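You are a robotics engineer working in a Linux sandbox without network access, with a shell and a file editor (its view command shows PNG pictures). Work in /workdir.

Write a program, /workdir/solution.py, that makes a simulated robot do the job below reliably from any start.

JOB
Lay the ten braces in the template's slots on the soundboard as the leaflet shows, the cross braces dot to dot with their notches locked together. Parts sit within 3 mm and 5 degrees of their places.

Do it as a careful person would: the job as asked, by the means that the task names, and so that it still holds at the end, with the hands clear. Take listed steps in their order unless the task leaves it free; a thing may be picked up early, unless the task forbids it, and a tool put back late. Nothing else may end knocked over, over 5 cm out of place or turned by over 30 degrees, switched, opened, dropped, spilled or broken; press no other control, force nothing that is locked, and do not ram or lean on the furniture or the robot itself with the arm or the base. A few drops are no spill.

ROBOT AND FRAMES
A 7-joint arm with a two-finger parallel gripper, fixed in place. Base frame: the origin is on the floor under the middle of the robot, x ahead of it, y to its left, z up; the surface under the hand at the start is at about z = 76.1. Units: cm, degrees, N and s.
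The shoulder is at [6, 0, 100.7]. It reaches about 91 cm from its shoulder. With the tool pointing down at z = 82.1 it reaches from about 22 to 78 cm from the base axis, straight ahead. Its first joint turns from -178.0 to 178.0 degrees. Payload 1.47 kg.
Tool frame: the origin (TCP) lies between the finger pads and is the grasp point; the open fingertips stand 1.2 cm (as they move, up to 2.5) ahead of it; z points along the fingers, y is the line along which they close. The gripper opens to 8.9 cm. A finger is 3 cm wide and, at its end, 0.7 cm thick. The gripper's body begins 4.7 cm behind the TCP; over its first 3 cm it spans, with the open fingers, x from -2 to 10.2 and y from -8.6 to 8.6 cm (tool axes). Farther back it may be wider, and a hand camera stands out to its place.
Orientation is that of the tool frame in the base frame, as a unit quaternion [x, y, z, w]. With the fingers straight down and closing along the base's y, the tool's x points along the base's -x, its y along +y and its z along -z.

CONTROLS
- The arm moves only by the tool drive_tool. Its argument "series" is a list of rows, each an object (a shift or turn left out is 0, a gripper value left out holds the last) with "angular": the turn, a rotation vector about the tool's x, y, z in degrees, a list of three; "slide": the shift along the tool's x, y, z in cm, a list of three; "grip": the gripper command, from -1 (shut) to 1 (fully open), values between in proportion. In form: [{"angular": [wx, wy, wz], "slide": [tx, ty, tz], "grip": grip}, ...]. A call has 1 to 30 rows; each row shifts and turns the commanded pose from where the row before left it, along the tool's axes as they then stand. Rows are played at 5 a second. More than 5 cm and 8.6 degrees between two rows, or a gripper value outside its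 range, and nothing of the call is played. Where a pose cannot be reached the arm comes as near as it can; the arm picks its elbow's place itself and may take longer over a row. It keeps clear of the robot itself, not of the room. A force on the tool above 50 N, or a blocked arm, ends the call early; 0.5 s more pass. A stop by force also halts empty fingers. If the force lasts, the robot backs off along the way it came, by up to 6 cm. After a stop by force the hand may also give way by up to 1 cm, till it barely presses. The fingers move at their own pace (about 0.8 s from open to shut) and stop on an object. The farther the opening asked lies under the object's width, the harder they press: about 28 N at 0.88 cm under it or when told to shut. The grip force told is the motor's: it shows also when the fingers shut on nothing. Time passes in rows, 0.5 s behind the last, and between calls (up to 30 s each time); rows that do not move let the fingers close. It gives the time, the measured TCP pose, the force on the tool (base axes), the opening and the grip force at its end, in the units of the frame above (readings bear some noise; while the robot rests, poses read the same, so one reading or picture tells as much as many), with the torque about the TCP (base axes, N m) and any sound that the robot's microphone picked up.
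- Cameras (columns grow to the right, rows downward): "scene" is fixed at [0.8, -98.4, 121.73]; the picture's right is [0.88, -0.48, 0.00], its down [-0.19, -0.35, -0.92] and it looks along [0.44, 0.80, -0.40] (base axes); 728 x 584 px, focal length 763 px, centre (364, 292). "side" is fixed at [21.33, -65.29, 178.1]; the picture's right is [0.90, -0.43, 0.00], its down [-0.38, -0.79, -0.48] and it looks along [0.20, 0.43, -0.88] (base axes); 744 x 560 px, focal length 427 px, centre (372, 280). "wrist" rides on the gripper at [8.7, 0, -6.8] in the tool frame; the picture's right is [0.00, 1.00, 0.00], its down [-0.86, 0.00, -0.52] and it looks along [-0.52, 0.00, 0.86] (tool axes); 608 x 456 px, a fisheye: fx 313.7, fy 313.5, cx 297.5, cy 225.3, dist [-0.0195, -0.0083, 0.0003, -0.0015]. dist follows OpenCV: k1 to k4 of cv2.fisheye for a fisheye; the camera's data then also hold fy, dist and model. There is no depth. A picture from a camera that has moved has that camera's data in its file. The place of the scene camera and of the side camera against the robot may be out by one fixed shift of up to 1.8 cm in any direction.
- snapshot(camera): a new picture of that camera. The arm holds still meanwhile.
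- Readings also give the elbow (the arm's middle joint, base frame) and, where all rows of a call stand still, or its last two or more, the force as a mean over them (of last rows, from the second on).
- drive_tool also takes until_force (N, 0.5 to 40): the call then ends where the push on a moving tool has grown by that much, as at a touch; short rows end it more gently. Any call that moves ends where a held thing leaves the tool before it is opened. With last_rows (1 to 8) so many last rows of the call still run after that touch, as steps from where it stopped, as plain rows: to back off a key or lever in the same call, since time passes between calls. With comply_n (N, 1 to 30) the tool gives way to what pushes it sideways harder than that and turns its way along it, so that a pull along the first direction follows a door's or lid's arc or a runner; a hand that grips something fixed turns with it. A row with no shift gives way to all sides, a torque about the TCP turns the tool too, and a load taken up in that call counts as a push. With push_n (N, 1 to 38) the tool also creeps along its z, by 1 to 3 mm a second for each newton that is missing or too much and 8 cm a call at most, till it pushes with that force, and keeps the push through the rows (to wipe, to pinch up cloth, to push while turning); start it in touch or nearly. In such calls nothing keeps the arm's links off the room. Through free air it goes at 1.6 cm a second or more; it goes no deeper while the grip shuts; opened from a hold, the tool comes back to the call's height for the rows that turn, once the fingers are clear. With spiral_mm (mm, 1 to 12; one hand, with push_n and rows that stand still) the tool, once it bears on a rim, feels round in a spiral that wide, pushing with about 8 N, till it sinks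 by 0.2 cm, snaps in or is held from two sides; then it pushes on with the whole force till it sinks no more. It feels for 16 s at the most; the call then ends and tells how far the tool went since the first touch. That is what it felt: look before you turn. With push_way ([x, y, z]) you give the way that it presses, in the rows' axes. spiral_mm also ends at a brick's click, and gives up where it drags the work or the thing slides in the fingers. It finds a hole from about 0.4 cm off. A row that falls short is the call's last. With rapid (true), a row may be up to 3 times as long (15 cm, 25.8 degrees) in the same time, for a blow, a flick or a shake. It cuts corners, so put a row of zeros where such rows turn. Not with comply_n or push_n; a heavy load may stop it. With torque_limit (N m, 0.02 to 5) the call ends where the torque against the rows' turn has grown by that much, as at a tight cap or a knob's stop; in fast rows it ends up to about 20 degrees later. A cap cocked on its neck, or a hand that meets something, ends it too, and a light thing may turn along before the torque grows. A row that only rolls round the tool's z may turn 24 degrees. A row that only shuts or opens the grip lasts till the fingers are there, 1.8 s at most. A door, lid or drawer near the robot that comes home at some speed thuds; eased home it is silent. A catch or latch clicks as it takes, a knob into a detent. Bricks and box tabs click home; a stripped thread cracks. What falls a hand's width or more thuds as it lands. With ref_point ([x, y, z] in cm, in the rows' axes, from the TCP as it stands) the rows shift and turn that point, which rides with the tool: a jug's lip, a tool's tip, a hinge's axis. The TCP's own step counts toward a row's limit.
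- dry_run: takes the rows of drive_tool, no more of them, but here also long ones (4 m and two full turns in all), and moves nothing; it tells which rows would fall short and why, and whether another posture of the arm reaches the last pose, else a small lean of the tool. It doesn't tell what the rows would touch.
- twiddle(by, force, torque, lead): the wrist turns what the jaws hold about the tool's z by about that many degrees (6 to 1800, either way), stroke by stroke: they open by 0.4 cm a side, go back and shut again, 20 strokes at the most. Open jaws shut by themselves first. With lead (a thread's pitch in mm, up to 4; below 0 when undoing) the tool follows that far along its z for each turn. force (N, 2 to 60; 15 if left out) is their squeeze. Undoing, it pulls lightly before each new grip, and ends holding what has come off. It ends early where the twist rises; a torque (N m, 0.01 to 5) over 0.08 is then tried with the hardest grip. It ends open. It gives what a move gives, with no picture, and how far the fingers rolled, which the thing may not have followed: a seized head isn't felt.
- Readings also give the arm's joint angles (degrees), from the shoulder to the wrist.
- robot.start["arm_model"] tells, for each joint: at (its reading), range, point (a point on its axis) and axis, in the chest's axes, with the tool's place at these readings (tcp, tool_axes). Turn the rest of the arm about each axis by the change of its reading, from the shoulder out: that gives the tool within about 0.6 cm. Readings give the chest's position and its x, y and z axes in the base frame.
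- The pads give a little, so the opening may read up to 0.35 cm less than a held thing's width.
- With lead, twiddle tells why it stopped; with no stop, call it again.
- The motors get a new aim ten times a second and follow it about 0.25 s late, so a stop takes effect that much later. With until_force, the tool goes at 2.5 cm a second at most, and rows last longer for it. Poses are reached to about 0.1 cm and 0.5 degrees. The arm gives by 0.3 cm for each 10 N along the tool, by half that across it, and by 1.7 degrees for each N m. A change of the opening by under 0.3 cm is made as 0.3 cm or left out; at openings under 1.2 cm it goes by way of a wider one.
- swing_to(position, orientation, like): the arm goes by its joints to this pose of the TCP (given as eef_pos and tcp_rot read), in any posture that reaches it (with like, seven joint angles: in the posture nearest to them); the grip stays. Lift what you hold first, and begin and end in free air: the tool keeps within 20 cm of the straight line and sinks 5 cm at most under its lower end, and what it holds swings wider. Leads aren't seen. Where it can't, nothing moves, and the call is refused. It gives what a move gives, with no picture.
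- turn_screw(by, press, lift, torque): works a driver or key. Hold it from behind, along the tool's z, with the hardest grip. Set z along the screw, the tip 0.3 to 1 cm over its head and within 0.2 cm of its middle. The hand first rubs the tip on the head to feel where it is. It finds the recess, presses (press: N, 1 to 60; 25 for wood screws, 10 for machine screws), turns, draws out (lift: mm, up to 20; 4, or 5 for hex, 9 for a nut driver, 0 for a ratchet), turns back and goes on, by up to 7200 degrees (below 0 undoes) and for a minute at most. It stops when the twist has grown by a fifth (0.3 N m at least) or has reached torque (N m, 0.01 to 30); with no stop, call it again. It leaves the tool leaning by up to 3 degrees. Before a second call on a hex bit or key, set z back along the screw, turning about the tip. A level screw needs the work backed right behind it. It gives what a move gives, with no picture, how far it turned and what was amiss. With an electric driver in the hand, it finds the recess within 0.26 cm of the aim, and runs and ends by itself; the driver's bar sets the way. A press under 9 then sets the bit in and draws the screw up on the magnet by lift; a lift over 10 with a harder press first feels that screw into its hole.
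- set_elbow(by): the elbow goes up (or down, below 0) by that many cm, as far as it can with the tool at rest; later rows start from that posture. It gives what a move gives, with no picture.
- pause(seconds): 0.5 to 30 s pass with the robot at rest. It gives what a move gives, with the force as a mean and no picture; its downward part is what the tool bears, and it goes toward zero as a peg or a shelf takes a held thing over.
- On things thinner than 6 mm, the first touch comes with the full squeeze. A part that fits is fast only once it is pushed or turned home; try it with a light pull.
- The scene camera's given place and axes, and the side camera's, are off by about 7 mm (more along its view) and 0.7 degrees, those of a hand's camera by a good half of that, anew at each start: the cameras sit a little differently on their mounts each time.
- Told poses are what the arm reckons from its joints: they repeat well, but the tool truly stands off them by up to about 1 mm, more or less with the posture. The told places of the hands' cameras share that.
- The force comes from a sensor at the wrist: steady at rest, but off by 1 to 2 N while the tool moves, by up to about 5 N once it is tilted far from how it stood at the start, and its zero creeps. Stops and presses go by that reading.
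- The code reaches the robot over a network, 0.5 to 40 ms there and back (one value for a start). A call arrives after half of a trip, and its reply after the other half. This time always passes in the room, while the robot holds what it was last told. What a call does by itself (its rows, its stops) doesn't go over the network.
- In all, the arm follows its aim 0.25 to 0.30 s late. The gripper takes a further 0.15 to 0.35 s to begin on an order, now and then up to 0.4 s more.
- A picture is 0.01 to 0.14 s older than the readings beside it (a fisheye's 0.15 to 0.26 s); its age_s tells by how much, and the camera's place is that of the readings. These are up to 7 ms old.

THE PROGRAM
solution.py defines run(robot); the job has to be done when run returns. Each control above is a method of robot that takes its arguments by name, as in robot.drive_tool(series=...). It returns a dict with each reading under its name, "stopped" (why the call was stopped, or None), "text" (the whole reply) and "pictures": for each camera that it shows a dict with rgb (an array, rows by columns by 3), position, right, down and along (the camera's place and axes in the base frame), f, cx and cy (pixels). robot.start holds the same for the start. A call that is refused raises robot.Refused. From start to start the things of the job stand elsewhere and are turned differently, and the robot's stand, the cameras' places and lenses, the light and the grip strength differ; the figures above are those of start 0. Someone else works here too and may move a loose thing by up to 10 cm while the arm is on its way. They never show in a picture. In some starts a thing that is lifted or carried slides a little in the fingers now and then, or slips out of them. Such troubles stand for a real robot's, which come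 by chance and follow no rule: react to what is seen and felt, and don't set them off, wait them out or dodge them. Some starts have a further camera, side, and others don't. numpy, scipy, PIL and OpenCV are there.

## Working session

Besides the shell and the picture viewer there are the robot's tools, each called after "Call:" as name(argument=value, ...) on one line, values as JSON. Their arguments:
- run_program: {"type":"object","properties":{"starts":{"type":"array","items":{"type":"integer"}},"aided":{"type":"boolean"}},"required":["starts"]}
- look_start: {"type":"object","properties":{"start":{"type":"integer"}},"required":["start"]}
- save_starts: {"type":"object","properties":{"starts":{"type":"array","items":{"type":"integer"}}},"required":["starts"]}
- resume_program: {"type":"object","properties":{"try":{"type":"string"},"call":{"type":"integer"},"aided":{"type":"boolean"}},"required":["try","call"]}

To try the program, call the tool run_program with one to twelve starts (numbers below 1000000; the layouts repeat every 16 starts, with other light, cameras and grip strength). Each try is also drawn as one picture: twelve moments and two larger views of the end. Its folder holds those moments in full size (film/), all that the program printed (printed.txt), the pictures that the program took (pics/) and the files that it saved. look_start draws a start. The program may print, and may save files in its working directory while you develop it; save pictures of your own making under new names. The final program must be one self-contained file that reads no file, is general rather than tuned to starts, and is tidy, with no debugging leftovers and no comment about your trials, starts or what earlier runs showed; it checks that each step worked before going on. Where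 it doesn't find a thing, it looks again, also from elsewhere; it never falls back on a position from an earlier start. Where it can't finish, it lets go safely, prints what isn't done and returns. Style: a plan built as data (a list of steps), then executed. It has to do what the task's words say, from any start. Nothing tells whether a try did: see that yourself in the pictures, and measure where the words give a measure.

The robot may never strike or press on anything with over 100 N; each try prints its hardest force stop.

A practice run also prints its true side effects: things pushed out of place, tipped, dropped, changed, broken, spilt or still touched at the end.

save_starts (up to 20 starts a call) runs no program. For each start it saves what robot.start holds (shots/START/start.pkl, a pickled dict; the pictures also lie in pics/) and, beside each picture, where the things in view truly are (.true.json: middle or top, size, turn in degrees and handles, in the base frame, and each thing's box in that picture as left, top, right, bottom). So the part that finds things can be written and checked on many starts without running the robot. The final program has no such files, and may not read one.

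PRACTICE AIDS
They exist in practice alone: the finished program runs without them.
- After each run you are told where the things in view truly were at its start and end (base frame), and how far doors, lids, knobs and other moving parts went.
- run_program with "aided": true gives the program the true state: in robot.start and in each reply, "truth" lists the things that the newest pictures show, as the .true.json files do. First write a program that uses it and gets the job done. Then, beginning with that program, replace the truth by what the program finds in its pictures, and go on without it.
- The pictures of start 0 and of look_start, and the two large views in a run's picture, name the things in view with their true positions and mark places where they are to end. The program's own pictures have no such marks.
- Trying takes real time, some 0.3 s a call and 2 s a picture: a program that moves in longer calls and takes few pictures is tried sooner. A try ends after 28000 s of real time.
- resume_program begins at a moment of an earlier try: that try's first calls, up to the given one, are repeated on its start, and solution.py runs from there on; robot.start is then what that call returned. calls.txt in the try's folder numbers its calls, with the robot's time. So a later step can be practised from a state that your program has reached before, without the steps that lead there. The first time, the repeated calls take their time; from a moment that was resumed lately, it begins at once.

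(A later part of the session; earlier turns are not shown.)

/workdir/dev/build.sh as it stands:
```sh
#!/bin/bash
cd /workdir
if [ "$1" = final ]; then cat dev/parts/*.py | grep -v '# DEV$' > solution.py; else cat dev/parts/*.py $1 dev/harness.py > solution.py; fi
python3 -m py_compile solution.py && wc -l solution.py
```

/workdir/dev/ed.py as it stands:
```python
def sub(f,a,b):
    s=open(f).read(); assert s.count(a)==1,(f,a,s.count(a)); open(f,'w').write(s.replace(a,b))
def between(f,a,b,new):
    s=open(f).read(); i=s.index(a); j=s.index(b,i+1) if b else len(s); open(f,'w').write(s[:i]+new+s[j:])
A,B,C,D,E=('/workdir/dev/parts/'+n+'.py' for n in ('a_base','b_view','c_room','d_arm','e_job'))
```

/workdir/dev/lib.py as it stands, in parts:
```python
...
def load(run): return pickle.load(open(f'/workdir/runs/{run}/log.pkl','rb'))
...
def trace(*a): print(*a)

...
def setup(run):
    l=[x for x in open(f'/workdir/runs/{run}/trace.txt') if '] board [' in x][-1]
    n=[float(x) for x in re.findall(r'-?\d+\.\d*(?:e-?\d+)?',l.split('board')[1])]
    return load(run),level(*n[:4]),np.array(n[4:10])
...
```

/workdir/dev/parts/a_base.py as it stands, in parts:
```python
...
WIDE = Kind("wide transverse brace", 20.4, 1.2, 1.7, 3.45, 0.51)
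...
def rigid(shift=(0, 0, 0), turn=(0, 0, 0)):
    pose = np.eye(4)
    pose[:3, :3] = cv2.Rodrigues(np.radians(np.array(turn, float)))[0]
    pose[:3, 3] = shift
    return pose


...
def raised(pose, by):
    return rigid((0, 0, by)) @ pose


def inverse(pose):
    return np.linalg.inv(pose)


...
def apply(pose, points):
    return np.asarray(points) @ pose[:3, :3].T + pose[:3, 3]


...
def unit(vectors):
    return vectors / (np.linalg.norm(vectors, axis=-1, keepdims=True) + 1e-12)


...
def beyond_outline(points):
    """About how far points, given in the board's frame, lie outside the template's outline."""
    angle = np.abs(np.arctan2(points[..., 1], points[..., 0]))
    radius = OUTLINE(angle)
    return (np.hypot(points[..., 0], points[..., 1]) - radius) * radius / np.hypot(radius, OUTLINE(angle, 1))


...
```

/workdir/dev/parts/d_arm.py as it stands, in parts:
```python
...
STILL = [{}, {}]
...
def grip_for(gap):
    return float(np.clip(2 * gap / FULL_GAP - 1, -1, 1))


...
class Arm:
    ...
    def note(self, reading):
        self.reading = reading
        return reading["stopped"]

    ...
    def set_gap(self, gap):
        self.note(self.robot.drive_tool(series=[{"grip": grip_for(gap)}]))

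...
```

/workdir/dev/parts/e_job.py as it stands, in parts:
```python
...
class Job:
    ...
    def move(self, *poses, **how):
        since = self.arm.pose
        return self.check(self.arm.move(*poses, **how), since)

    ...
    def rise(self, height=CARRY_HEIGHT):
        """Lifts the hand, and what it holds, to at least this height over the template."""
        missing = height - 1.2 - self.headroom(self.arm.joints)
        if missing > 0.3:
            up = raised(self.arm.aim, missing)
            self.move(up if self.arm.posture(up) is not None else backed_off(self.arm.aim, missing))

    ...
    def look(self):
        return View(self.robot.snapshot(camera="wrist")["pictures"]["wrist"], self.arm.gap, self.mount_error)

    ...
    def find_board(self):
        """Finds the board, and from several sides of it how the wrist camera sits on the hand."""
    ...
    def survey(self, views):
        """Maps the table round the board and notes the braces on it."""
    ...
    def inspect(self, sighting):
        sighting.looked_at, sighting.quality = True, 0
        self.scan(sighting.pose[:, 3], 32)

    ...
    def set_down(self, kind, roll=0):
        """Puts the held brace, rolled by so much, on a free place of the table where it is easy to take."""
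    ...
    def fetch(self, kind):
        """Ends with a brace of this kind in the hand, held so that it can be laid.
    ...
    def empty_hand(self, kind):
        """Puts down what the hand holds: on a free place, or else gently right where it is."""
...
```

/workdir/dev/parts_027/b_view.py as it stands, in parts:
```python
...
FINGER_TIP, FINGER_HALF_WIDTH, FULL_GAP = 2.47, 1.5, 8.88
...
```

```bash
cd /workdir; sed -n 420,780p dev/parts/e_job.py
```

```text
            if min(shares_of(self.marks, miss).values(), default=0) > 0.5:
                return abs(change[0]) < 0.15 and abs(change[2]) < 0.35 and abs(change[4]) < 2.5
        return False

    def take(self, kind, sighting):
        """Picks up the sighted brace if it stands or lies on the table; tells whether it can be laid like this."""
        grasp = self.approach(kind, sighting.pose, sighting)
        self.arm.set_gap(grasp.gap + 1.5)
        view = self.look()
        brace = identify(view, kind, sighting)
        others = [other for other in KINDS if other is not kind and sighting.misfit(other) < 1]
        if brace is None:
            sighting.kind = next((other for other in others if identify(view, other, sighting) is not None), None)
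            return False
        shape, lean, sighting.pose = kind, None, brace
        if brace[2, 2] < 0.7:
            shape, way = kind.on_its_side(), np.sign(brace[2, 1])
            lean = way * lean_for(kind)
            sighting.pose = brace @ inverse(toppling(kind, way))
        sighting.length, sighting.cut = kind.length, False
        grasp = self.approach(shape, sighting.pose, sighting, lean)
        self.arm.set_gap(grasp.gap)
        if self.move(backed_off(grasp.tool, 6), backed_off(grasp.tool, 2.5)):
            raise Trouble("the hand did not get to it")
        again, shares = fit_on_table(self.look(), kind, brace, 0.2)
        if max(shares["side"], shares.get("taper", 0)) < 0.6:
            self.move(backed_off(grasp.tool, 10))
            return False
        grasp.tool = again @ inverse(brace) @ grasp.tool
        if not self.grip(shape, grasp):
            return False
        if shape.upright and abs(self.arm.gap - shape.width) > 0.12:
            sighting.kind = next((other for other in others if abs(self.arm.gap - other.width) < 0.1), None)
            self.let_go()
            return False
        if grasp.good and shape.upright:
            self.note_marks(self.look())
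        self.lift(sighting)
        if grasp.good and not shape.upright and self.arm.gap > kind.height - 0.25:
            self.stand_up(kind, np.sign(grasp.tool[:3, 1] @ brace[:3, 2]))
        return grasp.good and shape.upright

    def take_fallen(self, kind, sighting):
        """Picks up a brace that rests on other things; two views tell how it runs."""
        seen = []
        for side in (8, -8):
            view = self.look_at(apply(sighting.pose, (0, side, 0)), 27)
            same = [new for new in (sight_braces(view, self.board, self.room, self.braces_on_board(self.board))
                                    if view else []) if new.overlaps(sighting, 3)]
            if not same:
                return
            seen.append(max(same, key=lambda new: new.length))
        start, end = triangulated(*sorted(seen, key=lambda new: -new.length))
        x, y, z = unit(end - start)
        middle = (start + end) / 2
        middle[2] = max(middle[2] - 0.65, self.room.table[2, 3])
        pose = level(*middle, np.degrees(np.arctan2(y, x))) @ rigid(turn=(0, -np.degrees(np.arcsin(z)), 0))
        trace("fallen", start, end)  # DEV
        shape = kind.on_its_side()
        grasp = self.approach(shape, pose, sighting)
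        self.arm.set_gap(grasp.gap)
        self.move(backed_off(grasp.tool, 4))
        if self.grip(shape, grasp):
            self.lift(sighting)

    def way_to_roll(self, rolls):
        """Postures in which the hand takes these rolls at one free place, low over the table if that can be."""
        middle, height = self.arm.bearing(self.board[:, 3]), self.room.table[2, 3] + 22
        spots = [np.r_[self.arm.base + radius * direction(middle + aside), height]
                 for radius, aside in product((44, 50), range(-50, 51, 10))]

        def cost(spot):
            over_board = beyond_outline(apply(inverse(self.board), spot)) < 7
            return np.linalg.norm(spot - self.arm.pose[:3, 3]) + 100 * (over_board or self.room.edge_distances(spot).min() < 10)

        for spot in sorted(spots, key=cost):
            way = [self.arm.posture(rigid(spot) @ tool_down(self.arm.bearing(spot), 0, roll)) for roll in rolls]
            if all(joints is not None for joints in way) and self.least_margin(way) >= 2:
                return way
        raise Trouble("there is no room to turn it over")

    def stand_up(self, kind, top_side):
        """Turns upright a brace that is held aslant by its foot and its top.

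        The hand rolls till it points a little upward, with the foot on the lower finger. When the
        fingers open for a moment, the brace tips over onto that finger, and they shut on its sides.
        The wide brace would slide instead; it is let down on the table so steeply that it falls on its foot.
        """
        if kind is WIDE:
            self.set_down(kind, -top_side * RAISING_ROLL)
            return
        way = self.way_to_roll(-top_side * np.array([0, 30, 60, 85, 90 + SLOPE]))
        self.travel(self.arm.forward(way[0])[0])
        for joints in way[1:]:
            self.carry(joints)
        self.settle()
        trace("up", self.arm.gap, np.degrees(np.arcsin(self.arm.pose[2, :3])), self.arm.joints)  # DEV
        self.look()  # DEV
        for rows in (1, 2, 2):
            self.arm.loosen(np.hypot(kind.width, kind.height) + 0.35, rows)
            if self.arm.gap < kind.width + 0.15:
                self.in_hand = self.in_hand @ rigid((0, 0, kind.width))
                break
        trace("turned", rows, self.arm.gap)  # DEV
        self.look()  # DEV
        for joints in way[-2::-1]:
            self.carry(joints)

    def set_down(self, kind, roll=0):
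        """Puts the held brace, rolled by so much, on a free place of the table where it is easy to take."""
        here = self.arm.pose @ self.in_hand
        body = np.outer(np.linspace(-0.5, 0.5, 3 + int(kind.length)), (kind.length, 0, 0))
        height = BOARD_HEIGHT + CARRY_HEIGHT + 1 + abs(roll) / 20
        knuckles = np.outer((0, 0.5, 1), (0, -5.2 * np.sign(roll), -4.6))
        span = np.arange(-60, 61, 3)
        places = sorted(product(span, span, (0, 30, -30, 60, -60, 90, -90, 135, -135)),
                        key=lambda place: np.hypot(*place[:2]) + abs(place[2]) / 6)
        for x, y, turn in places:
            brace = level(here[0, 3] + x, here[1, 3] + y, self.room.table[2, 3], heading(here) + turn)
            tool = brace @ inverse(self.in_hand) @ rigid((0, 0, FINGER_TIP), (roll, 0, 0)) @ rigid((0, 0, -FINGER_TIP))
            points = np.r_[apply(brace, body), apply(tool, knuckles)]
            if (not 30 < np.linalg.norm(brace[:2, 3] - self.arm.base) < 68
                    or self.room.edge_distances(points).min() < 4 or self.room.room_around(points).min() < 4
                    or beyond_outline(apply(inverse(self.board), points)).min() < BASE_RIM + 3
                    or any(other.distance(points).min() < 3.5 for other in self.sightings)):
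                continue
            postures = [self.arm.posture(raised(tool, by)) for by in (0, height)]
            if any(joints is None or self.clearance(joints, 2) < 1.5 for joints in postures):
                continue
            grasp = self.plan_grasp(kind, brace, tilts=(0,))
            if grasp and grasp.cost < 1.5:
                break
        else:
            raise Trouble("there is no free place on the table")
        trace("set down", brace[:3, 3], heading(brace))  # DEV
        self.travel(raised(tool, height))
        touch = TOUCH + abs(roll) / 12
        if not self.move(raised(tool, 2), step=0.5, force=touch):
            self.move(raised(tool, -1), step=0.15, force=touch)
        trace("set", offset(tool, self.arm.pose))  # DEV
        self.sightings.append(Sighting(brace, kind.length, quality=0, placed=True))
        self.let_go()

    def fetch(self, kind):
        """Ends with a brace of this kind in the hand, held so that it can be laid.

        One that stands on a free place and still does not show its shape is upside down, and is toppled.
        """
        for _ in range(10):
            self.search(kind)
            if not self.candidates(kind):
                break
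            sighting = self.candidates(kind)[0]
            sighting.tries += 1
            if sighting.on_board or sighting.tries > 2:
                self.take_fallen(kind, sighting)
            elif self.take(kind, sighting):
                for other in self.sightings:
                    other.tries = 0
                self.missed_at, self.tolerance = [], 1
                return
            if self.held:
                upside_down = sighting.placed and sighting.tries > 2 and self.arm.gap < kind.width + 0.15
                self.set_down(kind, TOPPLING_ROLL if upside_down else 0)
            elif sighting.kind in (None, kind):
                self.inspect(sighting)
        for sighting in self.sightings:
            sighting.tries, sighting.kind = 0, None
        self.tolerance = min(self.tolerance + 1, 4)
        raise Trouble("it was not found, or could not be taken")

    def empty_hand(self, kind):
        """Puts down what the hand holds: on a free place, or else gently right where it is."""
        try:
            if self.held:
                self.set_down(kind)
        except Trouble as trouble:
            print(f"The {kind.name}: {trouble}.")
        if self.held:
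            self.arm.move(raised(self.arm.aim, self.room.table[2, 3] - self.arm.aim[2, 3]), step=0.4, force=TOUCH)
            self.lost_at = self.arm.pose[:3, 3]
            self.let_go()

    # ------------------------------------------------------------ laying a brace

    def braces_on_board(self, board):
        return [(step.kind, board @ pose) for step, pose in self.seated.items()]

    def board_as_seen(self, views, others=()):
        """The board's pose as the last of these views, all taken close together, has it."""
        def track(index, view):
            braces = self.braces_on_board(self.board) + list(others)
            if self.held:
                braces.append((self.held, view.tool @ self.in_hand))

            def place(values):
                slack = values[6 + 6 * index:12 + 6 * index] if view is not views[-1] else np.zeros(6)
                return view.pose @ inverse(nudged(view.pose, slack)) @ nudged(self.board, values)
            return view, visible_template(view, self.board, braces), place

        spread = [0.12] * 3 + [0.15] * 3 + ([0.015] * 3 + [0.04] * 3) * (len(views) - 1)
        values, miss = fit_edges([track(index, view) for index, view in enumerate(views)], spread, (5, 3, 2, 1.5))
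        trace("board seen", values[:6], len(miss), round(np.mean(miss < 1), 2))  # DEV
        return nudged(self.board, values)

    def seat_of(self, step):
        """Where the brace is to end, in the board's frame; the blue one goes by the red one's notch."""
        seat = slot_pose(step)
        if step.kind is BLUE:
            notch = apply(inverse(seat) @ self.seated[PLAN[0]], (NOTCH_AT, 0, 0))
            seat = seat @ rigid((np.clip(notch[0] - NOTCH_AT, -0.05, 0.05), np.clip(notch[1] / 2, -0.03, 0.03), 0))
        return seat

    def choose_seat(self, step):
        """The seat with the hand turned the easier way, and an offset beside it from which to look."""
        options = []
        asides = [(-5, 0)] if step.kind is FINGER else [(0, 2.2), (0, -2.2)]
        for turn, aside in product([0] if step.kind.dot else [0, 180], asides):
            seat = self.seat_of(step) @ level(0, 0, 0, turn)
            beside = rigid((*aside, SLOT_DEPTH + CARRY_HEIGHT))
            postures = [self.arm.posture(self.board @ pose @ inverse(self.in_hand)) for pose in (seat, seat @ beside)]
            if all(joints is not None for joints in postures):
                room = min(self.clearance(joints, 2) for joints in postures)
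                options.append((max(0, 2 - room) + abs(postures[0][6]) / 180, len(options), seat, beside))
        if not options:
            raise Trouble("its slot is out of reach")
        return min(options)[2:]

    def line_up(self, seat, hover, first_view):
        """Brings the held brace to just over its seat by sight; gives the board's pose as seen from there."""
        for corrections_left in (3, 2, 1, 0):
            view = self.look()
            if not self.still_in_place(view):
                raise Trouble("it has slid in the fingers")
            board = self.board_as_seen([first_view, view])
            error = offset(board @ seat, view.tool @ self.in_hand)
            trace("hover error", error)  # DEV
            at_ends = abs(error[1]) + abs(np.radians(error[5])) * self.held.length / 2
            if abs(error[0]) < 0.06 and at_ends < 0.07 or not corrections_left:
                return board
            wanted = raised(board @ seat, hover) @ inverse(self.in_hand)
            self.move(wanted @ inverse(view.tool) @ self.arm.aim, step=0.5, force=5)

    def put_in(self, seat, hover):
        """Lowers the lined-up brace till it bears, and feels for the slot; gives how high over its seat it ends.

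        A brace that has sunk in the fingers is in truth lower than that.
        """
        def height():
            return offset(self.board @ seat, self.arm.pose @ self.in_hand)[2]

        self.move(raised(self.arm.aim, -height() - 0.3), step=0.1, force=TOUCH)
        trace("DOWN", self.held.name, 0, offset(self.board @ seat, self.arm.pose @ self.in_hand), self.arm.reading["ft_force"])  # DEV
        for size in (2, 3, 3):
            before, since = height(), self.arm.pose
            if not ON_FLOOR <= before < hover - 0.1:
                break
            self.check(self.arm.feel_for_opening(size), since)
            trace("spiral", offset(self.board @ seat, self.arm.pose @ self.in_hand), self.arm.reading["ft_force"])  # DEV
            if size > 2 and before - 0.08 < height() < IN_SLOT:
                break
        return height()

    def lay(self, step):
        """Puts the held brace into its slot; tells whether it was felt to reach the slot's floor."""
        kind = step.kind
        seat, beside = self.choose_seat(step)
        hover, deep_enough = (kind.height / 2 + 1.1, IN_NOTCH) if kind is BLUE else (SLOT_DEPTH + 0.4, IN_SLOT)
        self.travel(self.board @ seat @ beside @ inverse(self.in_hand))
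        first_view = self.look()
        board = self.board_as_seen([first_view])
        self.move(raised(board @ seat, SLOT_DEPTH + CARRY_HEIGHT) @ inverse(self.in_hand))
        for _ in range(2):
            self.move(raised(board @ seat, hover) @ inverse(self.in_hand), step=0.5, force=5)
            board = self.line_up(seat, hover, first_view)
            height = self.put_in(seat, hover)
            if height < deep_enough:
                break
            self.move(raised(self.arm.aim, hover + 0.3), step=0.5)
        else:
            self.lost_at = (board @ seat)[:3, 3]
            raise Trouble("it did not go into its slot")
        self.let_go()
        self.move(backed_off(self.arm.aim, 3.2))
        view = self.look()
        board = self.board_as_seen([view], [(kind, board @ seat)])
        pose, shares = fit_brace(view, kind, board @ seat, (0.3, 0.1, 0.01, 15, FIXED, 1), (12, 7, 4, 2, 2))
        trace("seated", offset(board @ seat, pose), shares)  # DEV
        if shares["side"] < 0.6 or not sits_well(kind, offset(board @ seat, pose)):
            self.lost_at = pose[:3, 3]
            raise Trouble("it did not stay upright in its slot")
        self.seated[step] = inverse(board) @ pose
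        return height < ON_FLOOR

    # ------------------------------------------------------------ the whole

    def verify(self):
        """Looks at the board from several sides and forgets each brace that does not sit well in its slot."""
        self.rise()
        self.arm.open_wide()
        views = list(self.views_over(self.board))
        boards = [self.board_as_seen([view]) for view in views]
        for step in list(self.seated):
            def track(view, seat):
                return view, brace_edges(view, step.kind, seat), lambda values: nudged(seat, values)

            tracks = [track(view, board @ slot_pose(step)) for view, board in zip(views, boards)]
            change, miss = fit_edges(tracks, (0.3, 0.1, 0.3, 15, 3, 1), (6, 3, 2))
            trace("verify", step.kind.name, change, len(miss), round(np.mean(miss < 1.5), 2))  # DEV
            if np.mean(miss < 1.5) < 0.7 or not sits_well(step.kind, change):
                print(f"The {step.kind.name} does not sit well in its slot.")
                self.lost_at = (self.board @ self.seated.pop(step))[:3, 3]

    def steps_left(self):
        return [step for step in PLAN if step not in self.seated]

    def attempt(self, step):
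        """Fetches and lays the step's brace; tells whether that went beyond doubt."""
        trace("=====", step.kind.name, self.arm.reading["time_s"])  # DEV
        try:
            self.fetch(step.kind)
            return self.lay(step)
        except Trouble as trouble:
            print(f"The {step.kind.name}: {trouble}.")
            trace("TROUBLE", trouble)  # DEV
            self.empty_hand(step.kind)
            return False

    def work(self):
        """Always takes up the first step that is not done, and checks the board after any doubt and at the end."""
        tries = Counter()
        while self.steps_left():
            step = self.steps_left()[0]
            tries[step] += 1
            if tries[step] > 9:
                raise Trouble(f"the {step.kind.name} could not be laid")
            sure = self.attempt(step)
            if self.seated and not (sure and self.steps_left()):
                self.verify()

    def withdraw(self):
        """Leaves the hand empty and out of the way."""
        if self.held:
            self.empty_hand(self.held)
        self.rise(10)


def run(robot):
    job = Job(robot)
    try:
        job.survey(job.find_board())
        job.work()
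    except (Trouble, robot.Refused) as trouble:
        print(f"Stopping: {trouble}.")
    job.withdraw()
    missing = [step.kind.name for step in job.steps_left()]
    print("Not laid: " + ", ".join(missing) + "." if missing else "All ten braces sit in their slots.")
```

```bash
cd /workdir; cat dev/x_wide.py; cat dev/harness.py; cat dev/flips.sh dev/tr.sh dev/rep.sh
```

```text
def tell(job, tag, kind):
    s = job.robot.snapshot(camera="wrist")
    T = [t for t in s['truth'] if t['name'] == kind.name]
    trace("TELL", tag, kind.name, T and T[0]['tilt'])
    return T and T[0]['tilt']
_let_go = Job.let_go
def x_let_go(self):
    if self.arm.aim[2, 2] > -0.85: tell(self, "held", WIDE)
    _let_go(self)
Job.let_go = x_let_go
def run(robot):
    job = Job(robot)
    job.survey(job.find_board())
    for k in range(4):
        try:
            job.fetch(WIDE)
            job.set_down(WIDE, (44, -44)[k % 2]); job.rise(6); tell(job, "toppled", WIDE)
            job.inspect(job.sightings[-1])
        except Trouble as t:
            trace("TROUBLE", t); job.empty_hand(WIDE)

# ---- development harness
import pickle as _pickle, sys as _sys, time as _time, traceback as _tb
np.set_printoptions(suppress=True, linewidth=250, precision=3)
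_TRACE = open("trace.txt", "w")
def _fmt(a):
    if isinstance(a, dict): return "{" + " ".join(f"{k}:{v:.2f}" for k, v in sorted(a.items())) + "}"
    return str(a)
class _Rec:
    def __init__(s, robot):
        s._r = robot; s.start = robot.start; s.Refused = robot.Refused; s.log = [("start", {}, robot.start)]; s.pics = 0
    def __getattr__(s, name):
        def call(**k):
            try: r = getattr(s._r, name)(**k)
            except s.Refused as e:
                s.log.append((name, k, str(e))); trace("REFUSED", name, e); raise
            s.log.append((name, k, r))
            if name == "snapshot": s.pics += 1
            if r.get("stopped") and "as much as was asked" not in r["stopped"]: trace("STOPPED", name, r["stopped"])
            for line in r.get("text", "").splitlines():
                if any(w in line for w in ("thud", "click", "sound", "heard", "short")): trace("TEXT", line)
            return r
        return call
_REC = None
def trace(*a):
    print(f"[{len(_REC.log) - 1}|{_REC.pics}]", *map(_fmt, a), file=_TRACE, flush=True)
_run = run
def run(robot):
    global _REC
    _REC = _Rec(robot); t0 = _time.time()
    try: _run(_REC)
    except Exception: trace(_tb.format_exc()); raise
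    finally:
        trace("END real", round(_time.time() - t0), "cpu", round(_time.process_time()))
        _pickle.dump(_REC.log, open("log.pkl", "wb"))
#!/bin/bash
for d in /workdir/runs/$1_start*; do echo; echo "== ${d: -7}"; grep -E "TELL|turned|\] seated|TROUBLE|closed None 0.0 |Error|limit at" $d/trace.txt | awk '{i=$1; sub(/\|.*/,"",i); sub(/\[/,"",i); if($2=="TELL") printf "%s:%s-%s-%s ", i,substr($3,1,4),substr($4,1,4),$NF; else if($2=="turned") printf "t%s/%s ",$3,$4; else if($2=="seated") printf "S "; else if($2=="closed") printf "%s:0 ",i; else if($2=="STOPPED") printf "%s:FORCE ",i; else printf "%s:T ",i}' | cut -c1-${2:-750}; done
#!/bin/bash
awk -F'[][|]' -v a=$2 -v b=$3 '$2>=a && $2<=b' /workdir/runs/$1/trace.txt | grep -v "${4:-push on}" | grep -v "STOPPED drive_tool the push" | sed 's/  */ /g' | cut -c1-${5:-170}
#!/bin/bash
# brief report of a batch
for d in /workdir/runs/$1_start*; do echo "--- $(basename $d) $(tail -1 $d/trace.txt)"; grep -E "TROUBLE|slid |thud|fallen|set down|turned|Error|STOPPED" $d/trace.txt | grep -v "push on\|until_force" | cut -c1-150 | head -${2:-12}; echo "blocked: $(grep DOWN $d/trace.txt | grep -E ' [1-9] \[' | awk '{print $3,$6=="["?$5:$5 $6}' | cut -c1-12 | tr '\n' ';')"; done
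```

```bash
cd /workdir; dev/flips.sh 034; dev/tr.sh 034_start44 150 215 "push on" 200 | head -60
```

```text
== start33
35:T 64:T 90:held-wide-30 108:FORCE 108:0 131:T 154:held-wide-44 158:topp-wide-90 

== start41
39:held-wide-44 43:topp-wide-90 66:held-wide-30 92:held-wide-30 118:held-wide-30 144:held-wide-30 170:held-wide-30 196:held-wide-30 222:held-wide-30 248:held-wide-30 274:held-wide-30 300:held-wide-30 307:T 326:held-wide-30 352:held-wide-30 378:held-wide-30 404:held-wide-30 430:held-wide-30 456:held-wide-30 482:held-wide-30 508:held-wide-30 534:held-wide-30 560:held-wide-30 567:T 586:held-wide-30 612:held-wide-30 638:held-wide-30 664:held-wide-29 690:held-wide-30 716:held-wide-30 742:held-wide-30 768:held-wide-30 794:held-wide-30 820:held-wide-30 827:T 

== start44
39:held-wide-44 43:topp-wide-90 66:held-wide-30 92:held-wide-30 118:held-wide-30 144:held-wide-30 170:held-wide-30 195:FORCE 196:held-wide-30 222:held-wide-30 248:held-wide-30 276:held-wide-30 302:held-wide-30 309:T 327:held-wide-44 331:topp-wide-90 355:held-wide-30 380:FORCE 381:held-wide-30 406:held-wide-44 410:topp-wide-0 
[151|29] sightings 9 (48.2,-34.8,176 L20.7)
[151|29] grasp 0.07 True [-1.2 0. -3.22 0. 0. 0. ] [ -0. -0. -180.] [-38.772 31.902 0. 107.608 0.002 40.49 -34.681]
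[155|30] identify wide transverse brace False [ 48.241 -33.996 74.471] 175.82 {back:1.00 front:1.00 side:1.00 taper:1.00}
[155|30] grasp 0.1 True [ 0. 0. -2.832 -0. -0. -180. ] [14. 0. 0.] [-43.789 36.747 0. 98.505 13.236 54.512 -48.236]
[158|31] identify wide transverse brace False [ 48.062 -33.977 74.471] 175.73 {front:1.00 side:1.00 taper:1.00}
[162|31] closed None 1.81 [ 0.013 0.046 -0.222 0.133 -0.037 0.24 ] [0.0, 0.2, 0.3]
[164|31] set down [ 47.97 -34.985 73.87 ] 175.62257157152308
[169|31] set [-0.009 1.271 -1.246 0.414 -0.208 0.136]
[170|32] TELL held wide transverse brace 30
[177|33] sightings 9 (48.1,-35.5,177 L20.6)
[177|33] grasp 0.07 True [-1.2 0. -3.22 0. 0. 0. ] [ -0. -0. -180.] [-39.371 32.451 0. 106.669 0.002 40.88 -36.585]
[181|34] identify wide transverse brace False [ 48.163 -34.684 74.471] 177.19 {back:1.00 front:1.00 side:1.00 taper:1.00}
[181|34] grasp 0.1 True [ 0. 0. -2.832 -0. -0. -180. ] [14. -0. -0.] [-44.272 37.667 0. 96.851 12.708 55.522 -49.599]
[184|35] identify wide transverse brace False [ 47.999 -34.654 74.471] 177.1 {front:1.00 side:1.00 taper:1.00}
[188|35] closed None 1.81 [-0.001 0.043 -0.201 -0.089 0.104 -0.03 ] [0.2, 0.3, 0.0]
[190|35] set down [ 47.933 -35.652 73.87 ] 177.0995270965648
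[195|35] STOPPED drive_tool stopped in row 4: the force on the tool passed its limit at 50 N (the readings are from after the stop); the commanded pose is now the measured one
[195|35] set [-0.039 1.377 -1.24 0.099 0.001 -0.039]
[196|36] TELL held wide transverse brace 30
[203|37] sightings 9 (48.1,-35.7,177 L20.7)
[203|37] grasp 0.07 True [-1.2 0. -3.22 0. 0. 0. ] [ -0. -0. -180.] [-39.558 32.647 0. 106.334 0.002 41.019 -36.195]
[207|38] identify wide transverse brace False [ 48.087 -34.904 74.471] 176.56 {back:1.00 front:1.00 side:1.00 taper:1.00}
[207|38] grasp 0.1 True [ 0. 0. -2.832 -0. -0. -180. ] [14. -0. 0.] [-44.521 37.745 0. 96.729 12.787 55.504 -49.265]
[210|39] identify wide transverse brace False [ 47.924 -34.873 74.471] 176.48 {front:1.00 side:1.00 taper:1.00}
[214|39] closed None 1.81 [ 0.035 -0.047 -0.189 0.134 -0.095 -0.043] [0.4, 0.2, 0.2]
```

```bash
cd /workdir; cat dev/lib.py | head -60; cat dev/aslant.py; ls runs/034_start44 runs/034_start44/film | head -40
```

```text
import glob,pickle,json,sys,time
from PIL import Image
for _f in sorted(glob.glob('/workdir/dev/parts/*.py')):
    exec(compile(open(_f).read(),_f,'exec'))
np.set_printoptions(suppress=True,linewidth=200,precision=3)
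def load(run): return pickle.load(open(f'/workdir/runs/{run}/log.pkl','rb'))
def truth(i):
    return json.load(open(f'/workdir/shots/{i%16}/pics/000_side.true.json'))['things']
def draw(view,pts,ok=None,k=2,im=None):
    if im is None: im=cv2.resize(np.clip(view.rgb,0,255).astype(np.uint8),None,fx=k,fy=k,interpolation=cv2.INTER_CUBIC)
    for j,p in enumerate(view.pixels(pts)):
        cv2.circle(im,(int((p[0]+.5)*k),int((p[1]+.5)*k)),1,(0,255,0) if ok is None or ok[j] else (255,0,255),-1)
    return im
def sheet(ims,n,path='/tmp/a.png',scale=1):
    ims=list(ims); h=max(i.shape[0] for i in ims); w=max(i.shape[1] for i in ims)
    ims=[np.pad(i if i.ndim==3 else np.dstack([i]*3),((0,h-i.shape[0]),(0,w-i.shape[1]),(0,0))) for i in ims]
    while len(ims)%n: ims.append(np.zeros_like(ims[0]))
    g=np.vstack([np.hstack(ims[i:i+n]) for i in range(0,len(ims),n)]).astype(np.uint8)
    if scale!=1: g=cv2.resize(g,None,fx=scale,fy=scale,interpolation=cv2.INTER_AREA)
    Image.fromarray(g).save(path)
def trace(*a): print(*a)

def gap_at(L,i):
    while not (isinstance(L[i][2],dict) and 'finger_gap' in L[i][2]): i-=1
    return L[i][2]['finger_gap']
def LV(L,i,me=np.zeros(6)):
    return View(L[i][2]['pictures']['wrist'],gap_at(L,i),np.array(me,float))
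def im8(v): return np.clip(v.rgb,0,255).astype(np.uint8)
import re
def setup(run):
    l=[x for x in open(f'/workdir/runs/{run}/trace.txt') if '] board [' in x][-1]
    n=[float(x) for x in re.findall(r'-?\d+\.\d*(?:e-?\d+)?',l.split('board')[1])]
    return load(run),level(*n[:4]),np.array(n[4:10])
def room_of(run):
    L,B,me=setup(run)
    views=[View(L[0][2]['pictures']['wrist'],8.88,me)]+[LV(L,i,me) for i in range(1,22) if L[i][0]=='snapshot']
    return L,B,me,map_room(views,B),views
def show_sight(v,B,room,seated=(),k=1):
    im=cv2.resize(im8(v),None,fx=k,fy=k).copy()
    S=sight_braces(v,B,room,list(seated))
    for s in S:
        p=(v.pixels(s.line(8))*k).astype(np.int32); cv2.polylines(im,[p],False,(255,0,255) if s.cut else (255,0,0),1)
        cv2.putText(im,f"{s.length:.0f}",tuple(int(x) for x in p[0]),0,0.4,(255,255,0),1)
    return im,S
import sys; exec(open('/workdir/dev/lib.py').read())
for p in sys.argv[1:]:
  for d in sorted(glob.glob(f'/workdir/runs/{p}_start*')):
    L=pickle.load(open(d+'/log.pkl','rb')); ls=open(d+'/trace.txt').readlines(); g=None; out=[]
    for l in ls:
        if '] grasp' in l: g=l
        if '] fallen' in l: g=None
        if 'identify' in l: last=l
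        if '] closed' in l and g and ' True ' in g and 'False [' in last:
            i=int(l[1:].split('|')[0]); j=max(k for k in range(i) if L[k][0]=='snapshot'); r=L[i-1][2]
            if 'eef_pos' not in r: continue
            tool=rigid(r['eef_pos'],Rotation.from_quat(r['tcp_rot']).as_rotvec(degrees=True))
            T=[t for t in L[j][2]['truth'] if t.get('tilt')==90]
            if not T: continue
            t=min(T,key=lambda t:np.linalg.norm(np.array(t['centre'])-tool[:3,3])); c=apply(inverse(tool),t['centre'])
            s=np.sign(tool[2,1])
            out.append(f"{t['name'][:4]} y{c[1]*s:+.2f} z{apply(tool,(0,0,FINGER_TIP))[2]-74:.2f} g{L[i][2]['finger_gap']:.2f}")
    print(d[-7:],' | '.join(out[:9]))
runs/034_start44:
calls.txt
film
film.png
log.pkl
pics
printed.txt
solution.py
trace.txt

runs/034_start44/film:
00_0s.png
01_23s.png
02_67s.png
03_91s.png
04_115s.png
05_148s.png
06_213s.png
07_268s.png
08_334s.png
09_415s.png
10_573s.png
11_646s.png
```

```bash
cd /workdir; cat > /tmp/q.py <<'E'
exec(open('/workdir/dev/lib.py').read())
for run,idx in (('034_start44',(38,39,40,169,170,171,172,195,196,197,198,405,406,407)),):
    L=load(run)
    for i in idx:
        n,k,r=L[i]
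        if 'eef_pos' in r:
            tool=rigid(r['eef_pos'],Rotation.from_quat(r['tcp_rot']).as_rotvec(degrees=True))
            print(i,n,'tip',apply(tool,(0,0,FINGER_TIP)),'gap',r['finger_gap'],'F',r['ft_force'],'T',r['wrist_torque'],(r['stopped'] or '')[:40])
        if 'truth' in r:
            for t in r['truth']:
                if t['name'].startswith('wide'): print('    ',i,t['centre'],t.get('tilt'))
print(FINGER_TIP, FULL_GAP)
E
python3 /tmp/q.py
```

```text
38 drive_tool tip [ 49.881 -34.064  74.827] gap 1.2 F [0.4, 0.7, 0.5] T [-0.05, -0.08, 0.03] stopped in row 17: the force on the tool
     38 [48.6, -34.0, 75.0] 44
     39 [48.6, -34.0, 75.0] 44
40 drive_tool tip [ 49.918 -34.058  74.945] gap 1.76 F [1.1, 0.6, 2.8] T [-0.08, -0.02, 0.03] 
     40 [48.6, -34.1, 75.0] 44
169 drive_tool tip [ 47.966 -34.958  76.221] gap 1.81 F [-0.2, -0.2, 1.2] T [0.11, 0.01, 0.0] stopped in row 4: the force on the tool 
     169 [48.1, -35.0, 76.3] 30
     170 [48.1, -35.0, 76.3] 30
171 drive_tool tip [ 48.001 -35.046  76.379] gap 2.32 F [0.1, -1.4, 3.4] T [0.23, 0.05, -0.02] 
     171 [48.1, -35.4, 74.6] 90
172 drive_tool tip [ 48.066 -33.279  76.223] gap 2.32 F [0.0, -3.5, 1.9] T [0.12, 0.01, 0.01] 
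     172 [48.1, -35.4, 74.6] 90
195 drive_tool tip [ 47.89  -35.712  76.281] gap 1.81 F [-0.6, 0.2, 3.2] T [0.27, 0.07, 0.01] stopped in row 4: the force on the tool 
     195 [48.0, -35.8, 76.3] 30
     196 [48.0, -35.8, 76.3] 30
197 drive_tool tip [ 47.891 -35.721  76.33 ] gap 2.37 F [0.0, -0.3, 3.2] T [0.23, 0.02, -0.01] 
     197 [48.0, -35.7, 74.6] 90
198 drive_tool tip [ 47.982 -33.971  76.31 ] gap 2.32 F [-0.4, -1.9, 4.5] T [0.32, 0.04, 0.03] 
     198 [48.0, -35.7, 74.6] 90
405 drive_tool tip [ 48.633 -36.119  75.417] gap 1.2 F [-0.8, 0.7, 2.2] T [0.11, 0.02, 0.05] stopped in row 13: the force on the tool
     405 [47.4, -36.0, 75.5] 44
     406 [47.4, -36.0, 75.5] 44
407 drive_tool tip [ 48.599 -36.399  75.537] gap 1.72 F [0.1, -3.3, 2.1] T [0.1, -0.01, 0.02] 
     407 [47.4, -37.2, 74.8] 0
2.47 8.88
```

```bash
cd /workdir; cat > /tmp/q.py <<'E'
exec(open('/workdir/dev/lib.py').read())
for run in ('034_start44','034_start41','034_start33'):
    L,B,me=setup(run)
    print(run)
    n=0
    for l in open(f'/workdir/runs/{run}/trace.txt'):
        if '] set [' in l:
            i=int(l[1:].split('|')[0]); r=L[i][2]
            tool=rigid(r['eef_pos'],Rotation.from_quat(r['tcp_rot']).as_rotvec(degrees=True))
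            s=-np.sign(tool[2,1]); k=apply(tool,(0,5.5*s,-4.6))
            n+=1
            if n<6 or n%5==0: print(i,'tip',apply(tool,(0,0,FINGER_TIP)),'roll',round(np.degrees(np.arcsin(tool[2,1]))),'gap',r['finger_gap'],'knuckle',k,'beyond',beyond_outline(apply(inverse(B),k)).round(1),'F',r['ft_force'],r['wrist_torque'])
E
python3 /tmp/q.py
```

```text
034_start44
38 tip [ 49.881 -34.064  74.827] roll -44 gap 1.2 knuckle [ 48.738 -42.861  76.072] beyond 15.7 F [0.4, 0.7, 0.5] [-0.05, -0.08, 0.03]
65 tip [ 48.329 -35.05   76.232] roll 46 gap 1.76 knuckle [ 49.536 -26.232  77.248] beyond -0.9 F [-0.4, -0.4, 2.2] [0.2, 0.03, 0.0]
91 tip [ 48.301 -35.725  76.222] roll 46 gap 1.76 knuckle [ 49.272 -26.879  77.236] beyond -0.2 F [-1.1, 0.5, 2.5] [0.23, 0.02, 0.07]
117 tip [ 48.219 -33.862  76.228] roll 45 gap 1.81 knuckle [ 49.128 -25.011  77.264] beyond -2.1 F [-0.1, 0.0, 0.5] [0.08, -0.02, 0.0]
143 tip [ 48.2   -33.988  76.194] roll 45 gap 1.76 knuckle [ 49.052 -25.135  77.252] beyond -2.0 F [-0.4, 0.3, 2.2] [0.23, -0.01, 0.03]
275 tip [ 49.906 -34.996  76.254] roll 46 gap 1.76 knuckle [ 50.256 -26.102  77.258] beyond -0.9 F [-1.4, 0.3, 1.9] [0.16, -0.04, 0.12]
405 tip [ 48.633 -36.119  75.417] roll 44 gap 1.2 knuckle [ 48.584 -27.257  76.714] beyond 0.1 F [-0.8, 0.7, 2.2] [0.11, 0.02, 0.05]
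034_start41
38 tip [60.323  8.581 74.868] roll -44 gap 1.2 knuckle [62.829  0.071 76.107] beyond 22.7 F [0.3, -0.1, 0.8] [0.02, -0.02, 0.06]
65 tip [56.302  7.306 75.08 ] roll 46 gap 1.8 knuckle [53.704 15.823 76.058] beyond 4.7 F [-0.8, 0.5, 0.6] [-0.04, -0.03, 0.04]
91 tip [59.561  9.328 75.108] roll 46 gap 1.8 knuckle [56.92  17.83  76.095] beyond 5.5 F [-0.9, 0.4, 0.6] [-0.04, -0.04, 0.05]
117 tip [59.829  8.383 75.118] roll 46 gap 1.76 knuckle [57.131 16.873 76.054] beyond 6.3 F [-0.5, 0.3, 0.1] [-0.01, -0.04, 0.05]
143 tip [57.109  7.399 75.102] roll 46 gap 1.8 knuckle [54.273 15.84  76.068] beyond 5.1 F [-0.9, 0.5, 0.6] [-0.05, -0.04, 0.04]
273 tip [58.687  8.895 75.097] roll 46 gap 1.76 knuckle [55.545 17.23  76.038] beyond 4.9 F [-1.1, 1.1, 0.9] [-0.07, -0.05, 0.04]
403 tip [57.606  7.359 75.099] roll 46 gap 1.8 knuckle [53.999 15.5   76.081] beyond 5.2 F [-1.2, 0.7, 0.3] [-0.07, -0.08, 0.06]
533 tip [56.514  6.23  75.085] roll 46 gap 1.76 knuckle [52.654 14.257 76.037] beyond 5.2 F [-0.8, 0.2, 0.0] [-0.01, -0.09, 0.06]
663 tip [58.772  7.995 75.135] roll 46 gap 1.8 knuckle [54.539 15.831 76.087] beyond 5.3 F [-1.3, 0.4, 0.4] [-0.04, -0.11, 0.08]
793 tip [61.093  6.908 75.108] roll 46 gap 1.8 knuckle [56.274 14.394 76.095] beyond 7.5 F [-1.2, 0.3, 0.7] [-0.04, -0.08, 0.06]
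034_start33
89 tip [66.854 28.242 75.092] roll 46 gap 1.8 knuckle [59.37  33.069 76.057] beyond 2.6 F [-0.4, 0.2, 0.2] [-0.09, -0.01, -0.04]
153 tip [68.56  28.45  74.909] roll 44 gap 1.19 knuckle [61.901 34.313 76.146] beyond 4.3 F [-0.2, 0.4, -0.1] [-0.09, -0.11, 0.0]
```

```bash
cd /workdir; cat > /tmp/q.py <<'E'
exec(open('/workdir/dev/lib.py').read())
for run,idx in (('034_start41',(58,59,60,65,66,67,68,69,91,92,93,94,95,117,119,120)),('034_start33',(89,90,91,92,93))):
    L=load(run)
    for i in idx:
        n,k,r=L[i]
        if 'eef_pos' in r:
            tool=rigid(r['eef_pos'],Rotation.from_quat(r['tcp_rot']).as_rotvec(degrees=True))
            print(i,n,'tip',apply(tool,(0,0,FINGER_TIP)),'z',tool[:3,2],'gap',r['finger_gap'],'F',r['ft_force'],(r['stopped'] or '')[:40],end=' ')
        if 'truth' in r:
            for t in r['truth']:
                if t['name'].startswith('wide'): print('    ',i,t['centre'],t.get('tilt'),end='')
        print()
print([t for t in L[90][2]['truth'] if t['name'].startswith('wide')],[t for t in L[92][2]['truth'] if t['name'].startswith('wide')])
E
python3 /tmp/q.py
```

```text
58 drive_tool tip [59.346  7.369 74.653] z [-0.071  0.23  -0.971] gap 1.8 F [0.0, 0.1, -0.3]       58 [59.3, 7.3, 74.6] 89
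59 drive_tool tip [59.366  7.129 75.643] z [-0.071  0.23  -0.971] gap 1.8 F [-0.2, 0.3, -0.3]       59 [59.3, 7.0, 75.6] 89
60 drive_tool tip [59.376  7.159 79.453] z [-0.071  0.23  -0.971] gap 1.8 F [0.1, 0.3, -0.2]       60 [59.3, 7.1, 79.4] 89
65 drive_tool tip [56.302  7.306 75.08 ] z [ 0.211 -0.686 -0.697] gap 1.8 F [-0.8, 0.5, 0.6] stopped in row 13: the force on the tool      65 [56.3, 7.2, 75.1] 30
     66 [56.3, 7.2, 75.1] 30
67 drive_tool tip [56.332  7.286 75.17 ] z [ 0.211 -0.686 -0.697] gap 2.36 F [-0.1, -0.6, 2.4]       67 [56.5, 6.4, 74.6] 90
68 drive_tool tip [55.79   9.016 75.139] z [ 0.21  -0.686 -0.697] gap 2.36 F [-1.2, -0.4, 2.5]       68 [56.5, 6.4, 74.6] 90
69 drive_tool tip [55.774  8.987 78.809] z [ 0.212 -0.685 -0.697] gap 2.36 F [-0.5, 0.4, -0.1]       69 [56.5, 6.4, 74.6] 90
91 drive_tool tip [59.561  9.328 75.108] z [ 0.211 -0.685 -0.697] gap 1.8 F [-0.9, 0.4, 0.6] stopped in row 12: the force on the tool      91 [59.5, 9.2, 75.1] 30
     92 [59.5, 9.2, 75.1] 30
93 drive_tool tip [59.596  9.284 75.183] z [ 0.213 -0.687 -0.695] gap 2.36 F [-0.1, -0.6, 2.2]       93 [59.8, 8.4, 74.6] 90
94 drive_tool tip [58.993 11.047 75.159] z [ 0.212 -0.685 -0.697] gap 2.36 F [-1.0, -0.1, 2.7]       94 [59.8, 8.4, 74.6] 90
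95 drive_tool tip [59.033 11.057 78.809] z [ 0.212 -0.685 -0.697] gap 2.36 F [-0.6, 0.4, -0.1]       95 [59.8, 8.4, 74.6] 90
117 drive_tool tip [59.829  8.383 75.118] z [ 0.218 -0.687 -0.693] gap 1.76 F [-0.5, 0.3, 0.1] stopped in row 12: the force on the tool      117 [59.8, 8.3, 75.1] 30
119 drive_tool tip [59.874  8.344 75.169] z [ 0.22  -0.687 -0.693] gap 2.36 F [-0.1, -0.8, 2.2]       119 [60.0, 7.5, 74.6] 90
120 drive_tool tip [59.249 10.063 75.128] z [ 0.218 -0.687 -0.693] gap 2.36 F [-0.7, -0.7, 2.3]       120 [60.0, 7.5, 74.6] 90
89 drive_tool tip [66.854 28.242 75.092] z [ 0.605 -0.388 -0.696] gap 1.8 F [-0.4, 0.2, 0.2] stopped in row 13: the force on the tool      89 [66.9, 28.3, 75.1] 30
     90 [66.9, 28.3, 75.1] 30
91 drive_tool tip [66.884 28.24  75.183] z [ 0.605 -0.388 -0.695] gap 2.38 F [1.3, -0.4, 2.1]       91 [67.6, 27.8, 74.6] 90
92 drive_tool tip [65.455 29.217 75.146] z [ 0.605 -0.39  -0.694] gap 2.3 F [2.5, 0.4, 1.8]       92 [67.6, 27.8, 74.6] 90
93 drive_tool tip [65.324 29.17  78.923] z [ 0.605 -0.388 -0.695] gap 2.38 F [0.1, 0.5, -0.2]       93 [67.6, 27.8, 74.6] 90
[{'name': 'wide transverse brace', 'centre': [66.9, 28.3, 75.1], 'size': [20.4, 1.2, 1.7], 'yaw': 57.0, 'tilt': 30, 'foot_top_z': [74.1, 76.2]}] [{'name': 'wide transverse brace', 'centre': [67.6, 27.8, 74.6], 'size': [20.4, 1.2, 1.7], 'yaw': 57.0, 'tilt': 90, 'foot_top_z': [74.0, 75.2]}]
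```

```bash
cd /workdir; cat > /tmp/e.py <<'E'
exec(open('/workdir/dev/ed.py').read())
sub(E,"knuckles = np.outer((0, 0.5, 1), (0, -5.2 * np.sign(roll), -4.6))","knuckles = np.outer((0, 0.5, 1), (0, 5.2 * np.sign(roll), -4.6))")
E
python3 /tmp/e.py
cat > dev/x_wide.py <<'E'

VARIANTS = [(46, 0.15, 0.32, 0), (46, 0.15, 0.6, 1), (40, 0.08, 0.32, 0), (52, 0.2, 0.32, 0), (52, 0.2, 0.6, 1), (40, 0.0, 0.6, 1)]
_state = {"n": 0, "raising": False}
def tilt_of(reading):
    T = [t for t in reading.get('truth', []) if t['name'] == WIDE.name]
    return T and T[0]['tilt']
_let_go = Job.let_go
def x_let_go(self):
    if not _state["raising"]:
        return _let_go(self)
    roll, lift, play, moving = v = VARIANTS[_state["n"] % len(VARIANTS)]
    _state["n"] += 1
    self.held = None
    self.look()
    if lift: self.move(raised(self.arm.aim, lift))
    t0 = tilt_of(self.arm.reading)
    back = -self.arm.aim[:3, 2]
    way = unit(back * (1, 1, 0.3))
    if moving:
        s = (self.arm.aim[:3, :3].T @ way * 0.25).tolist()
        self.arm.note(self.robot.drive_tool(series=[{"slide": s, "grip": grip_for(self.arm.gap + play)}] + [{"slide": s}] * 8 + STILL))
        self.arm.aim = self.arm.pose
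        t1 = None
    else:
        self.arm.set_gap(self.arm.gap + play)
        t1 = tilt_of(self.arm.reading)
        self.move(rigid(2.2 * way) @ self.arm.aim, step=0.4)
    t2 = tilt_of(self.arm.reading)
    self.rise(6)
    trace("RESULT", v, t0, t1, t2, tilt_of(self.arm.reading), self.arm.gap)
    if _state["n"] >= 6: raise SystemExit
Job.let_go = x_let_go
def x_stand_up(self, kind, top_side):
    _state["raising"] = True
    try: self.set_down(kind, -top_side * VARIANTS[_state["n"] % len(VARIANTS)][0])
    finally: _state["raising"] = False
Job.stand_up = x_stand_up
def run(robot):
    job = Job(robot)
    job.survey(job.find_board())
    try:
        for k in range(10):
            try:
                job.fetch(WIDE)
                job.set_down(WIDE, (44, -44)[k % 2]); job.rise(6)
                job.inspect(job.sightings[-1])
            except Trouble as t:
                trace("TROUBLE", t); job.empty_hand(WIDE)
    except SystemExit: pass
E
dev/build.sh dev/x_wide.py
```

```text
1829 solution.py
```

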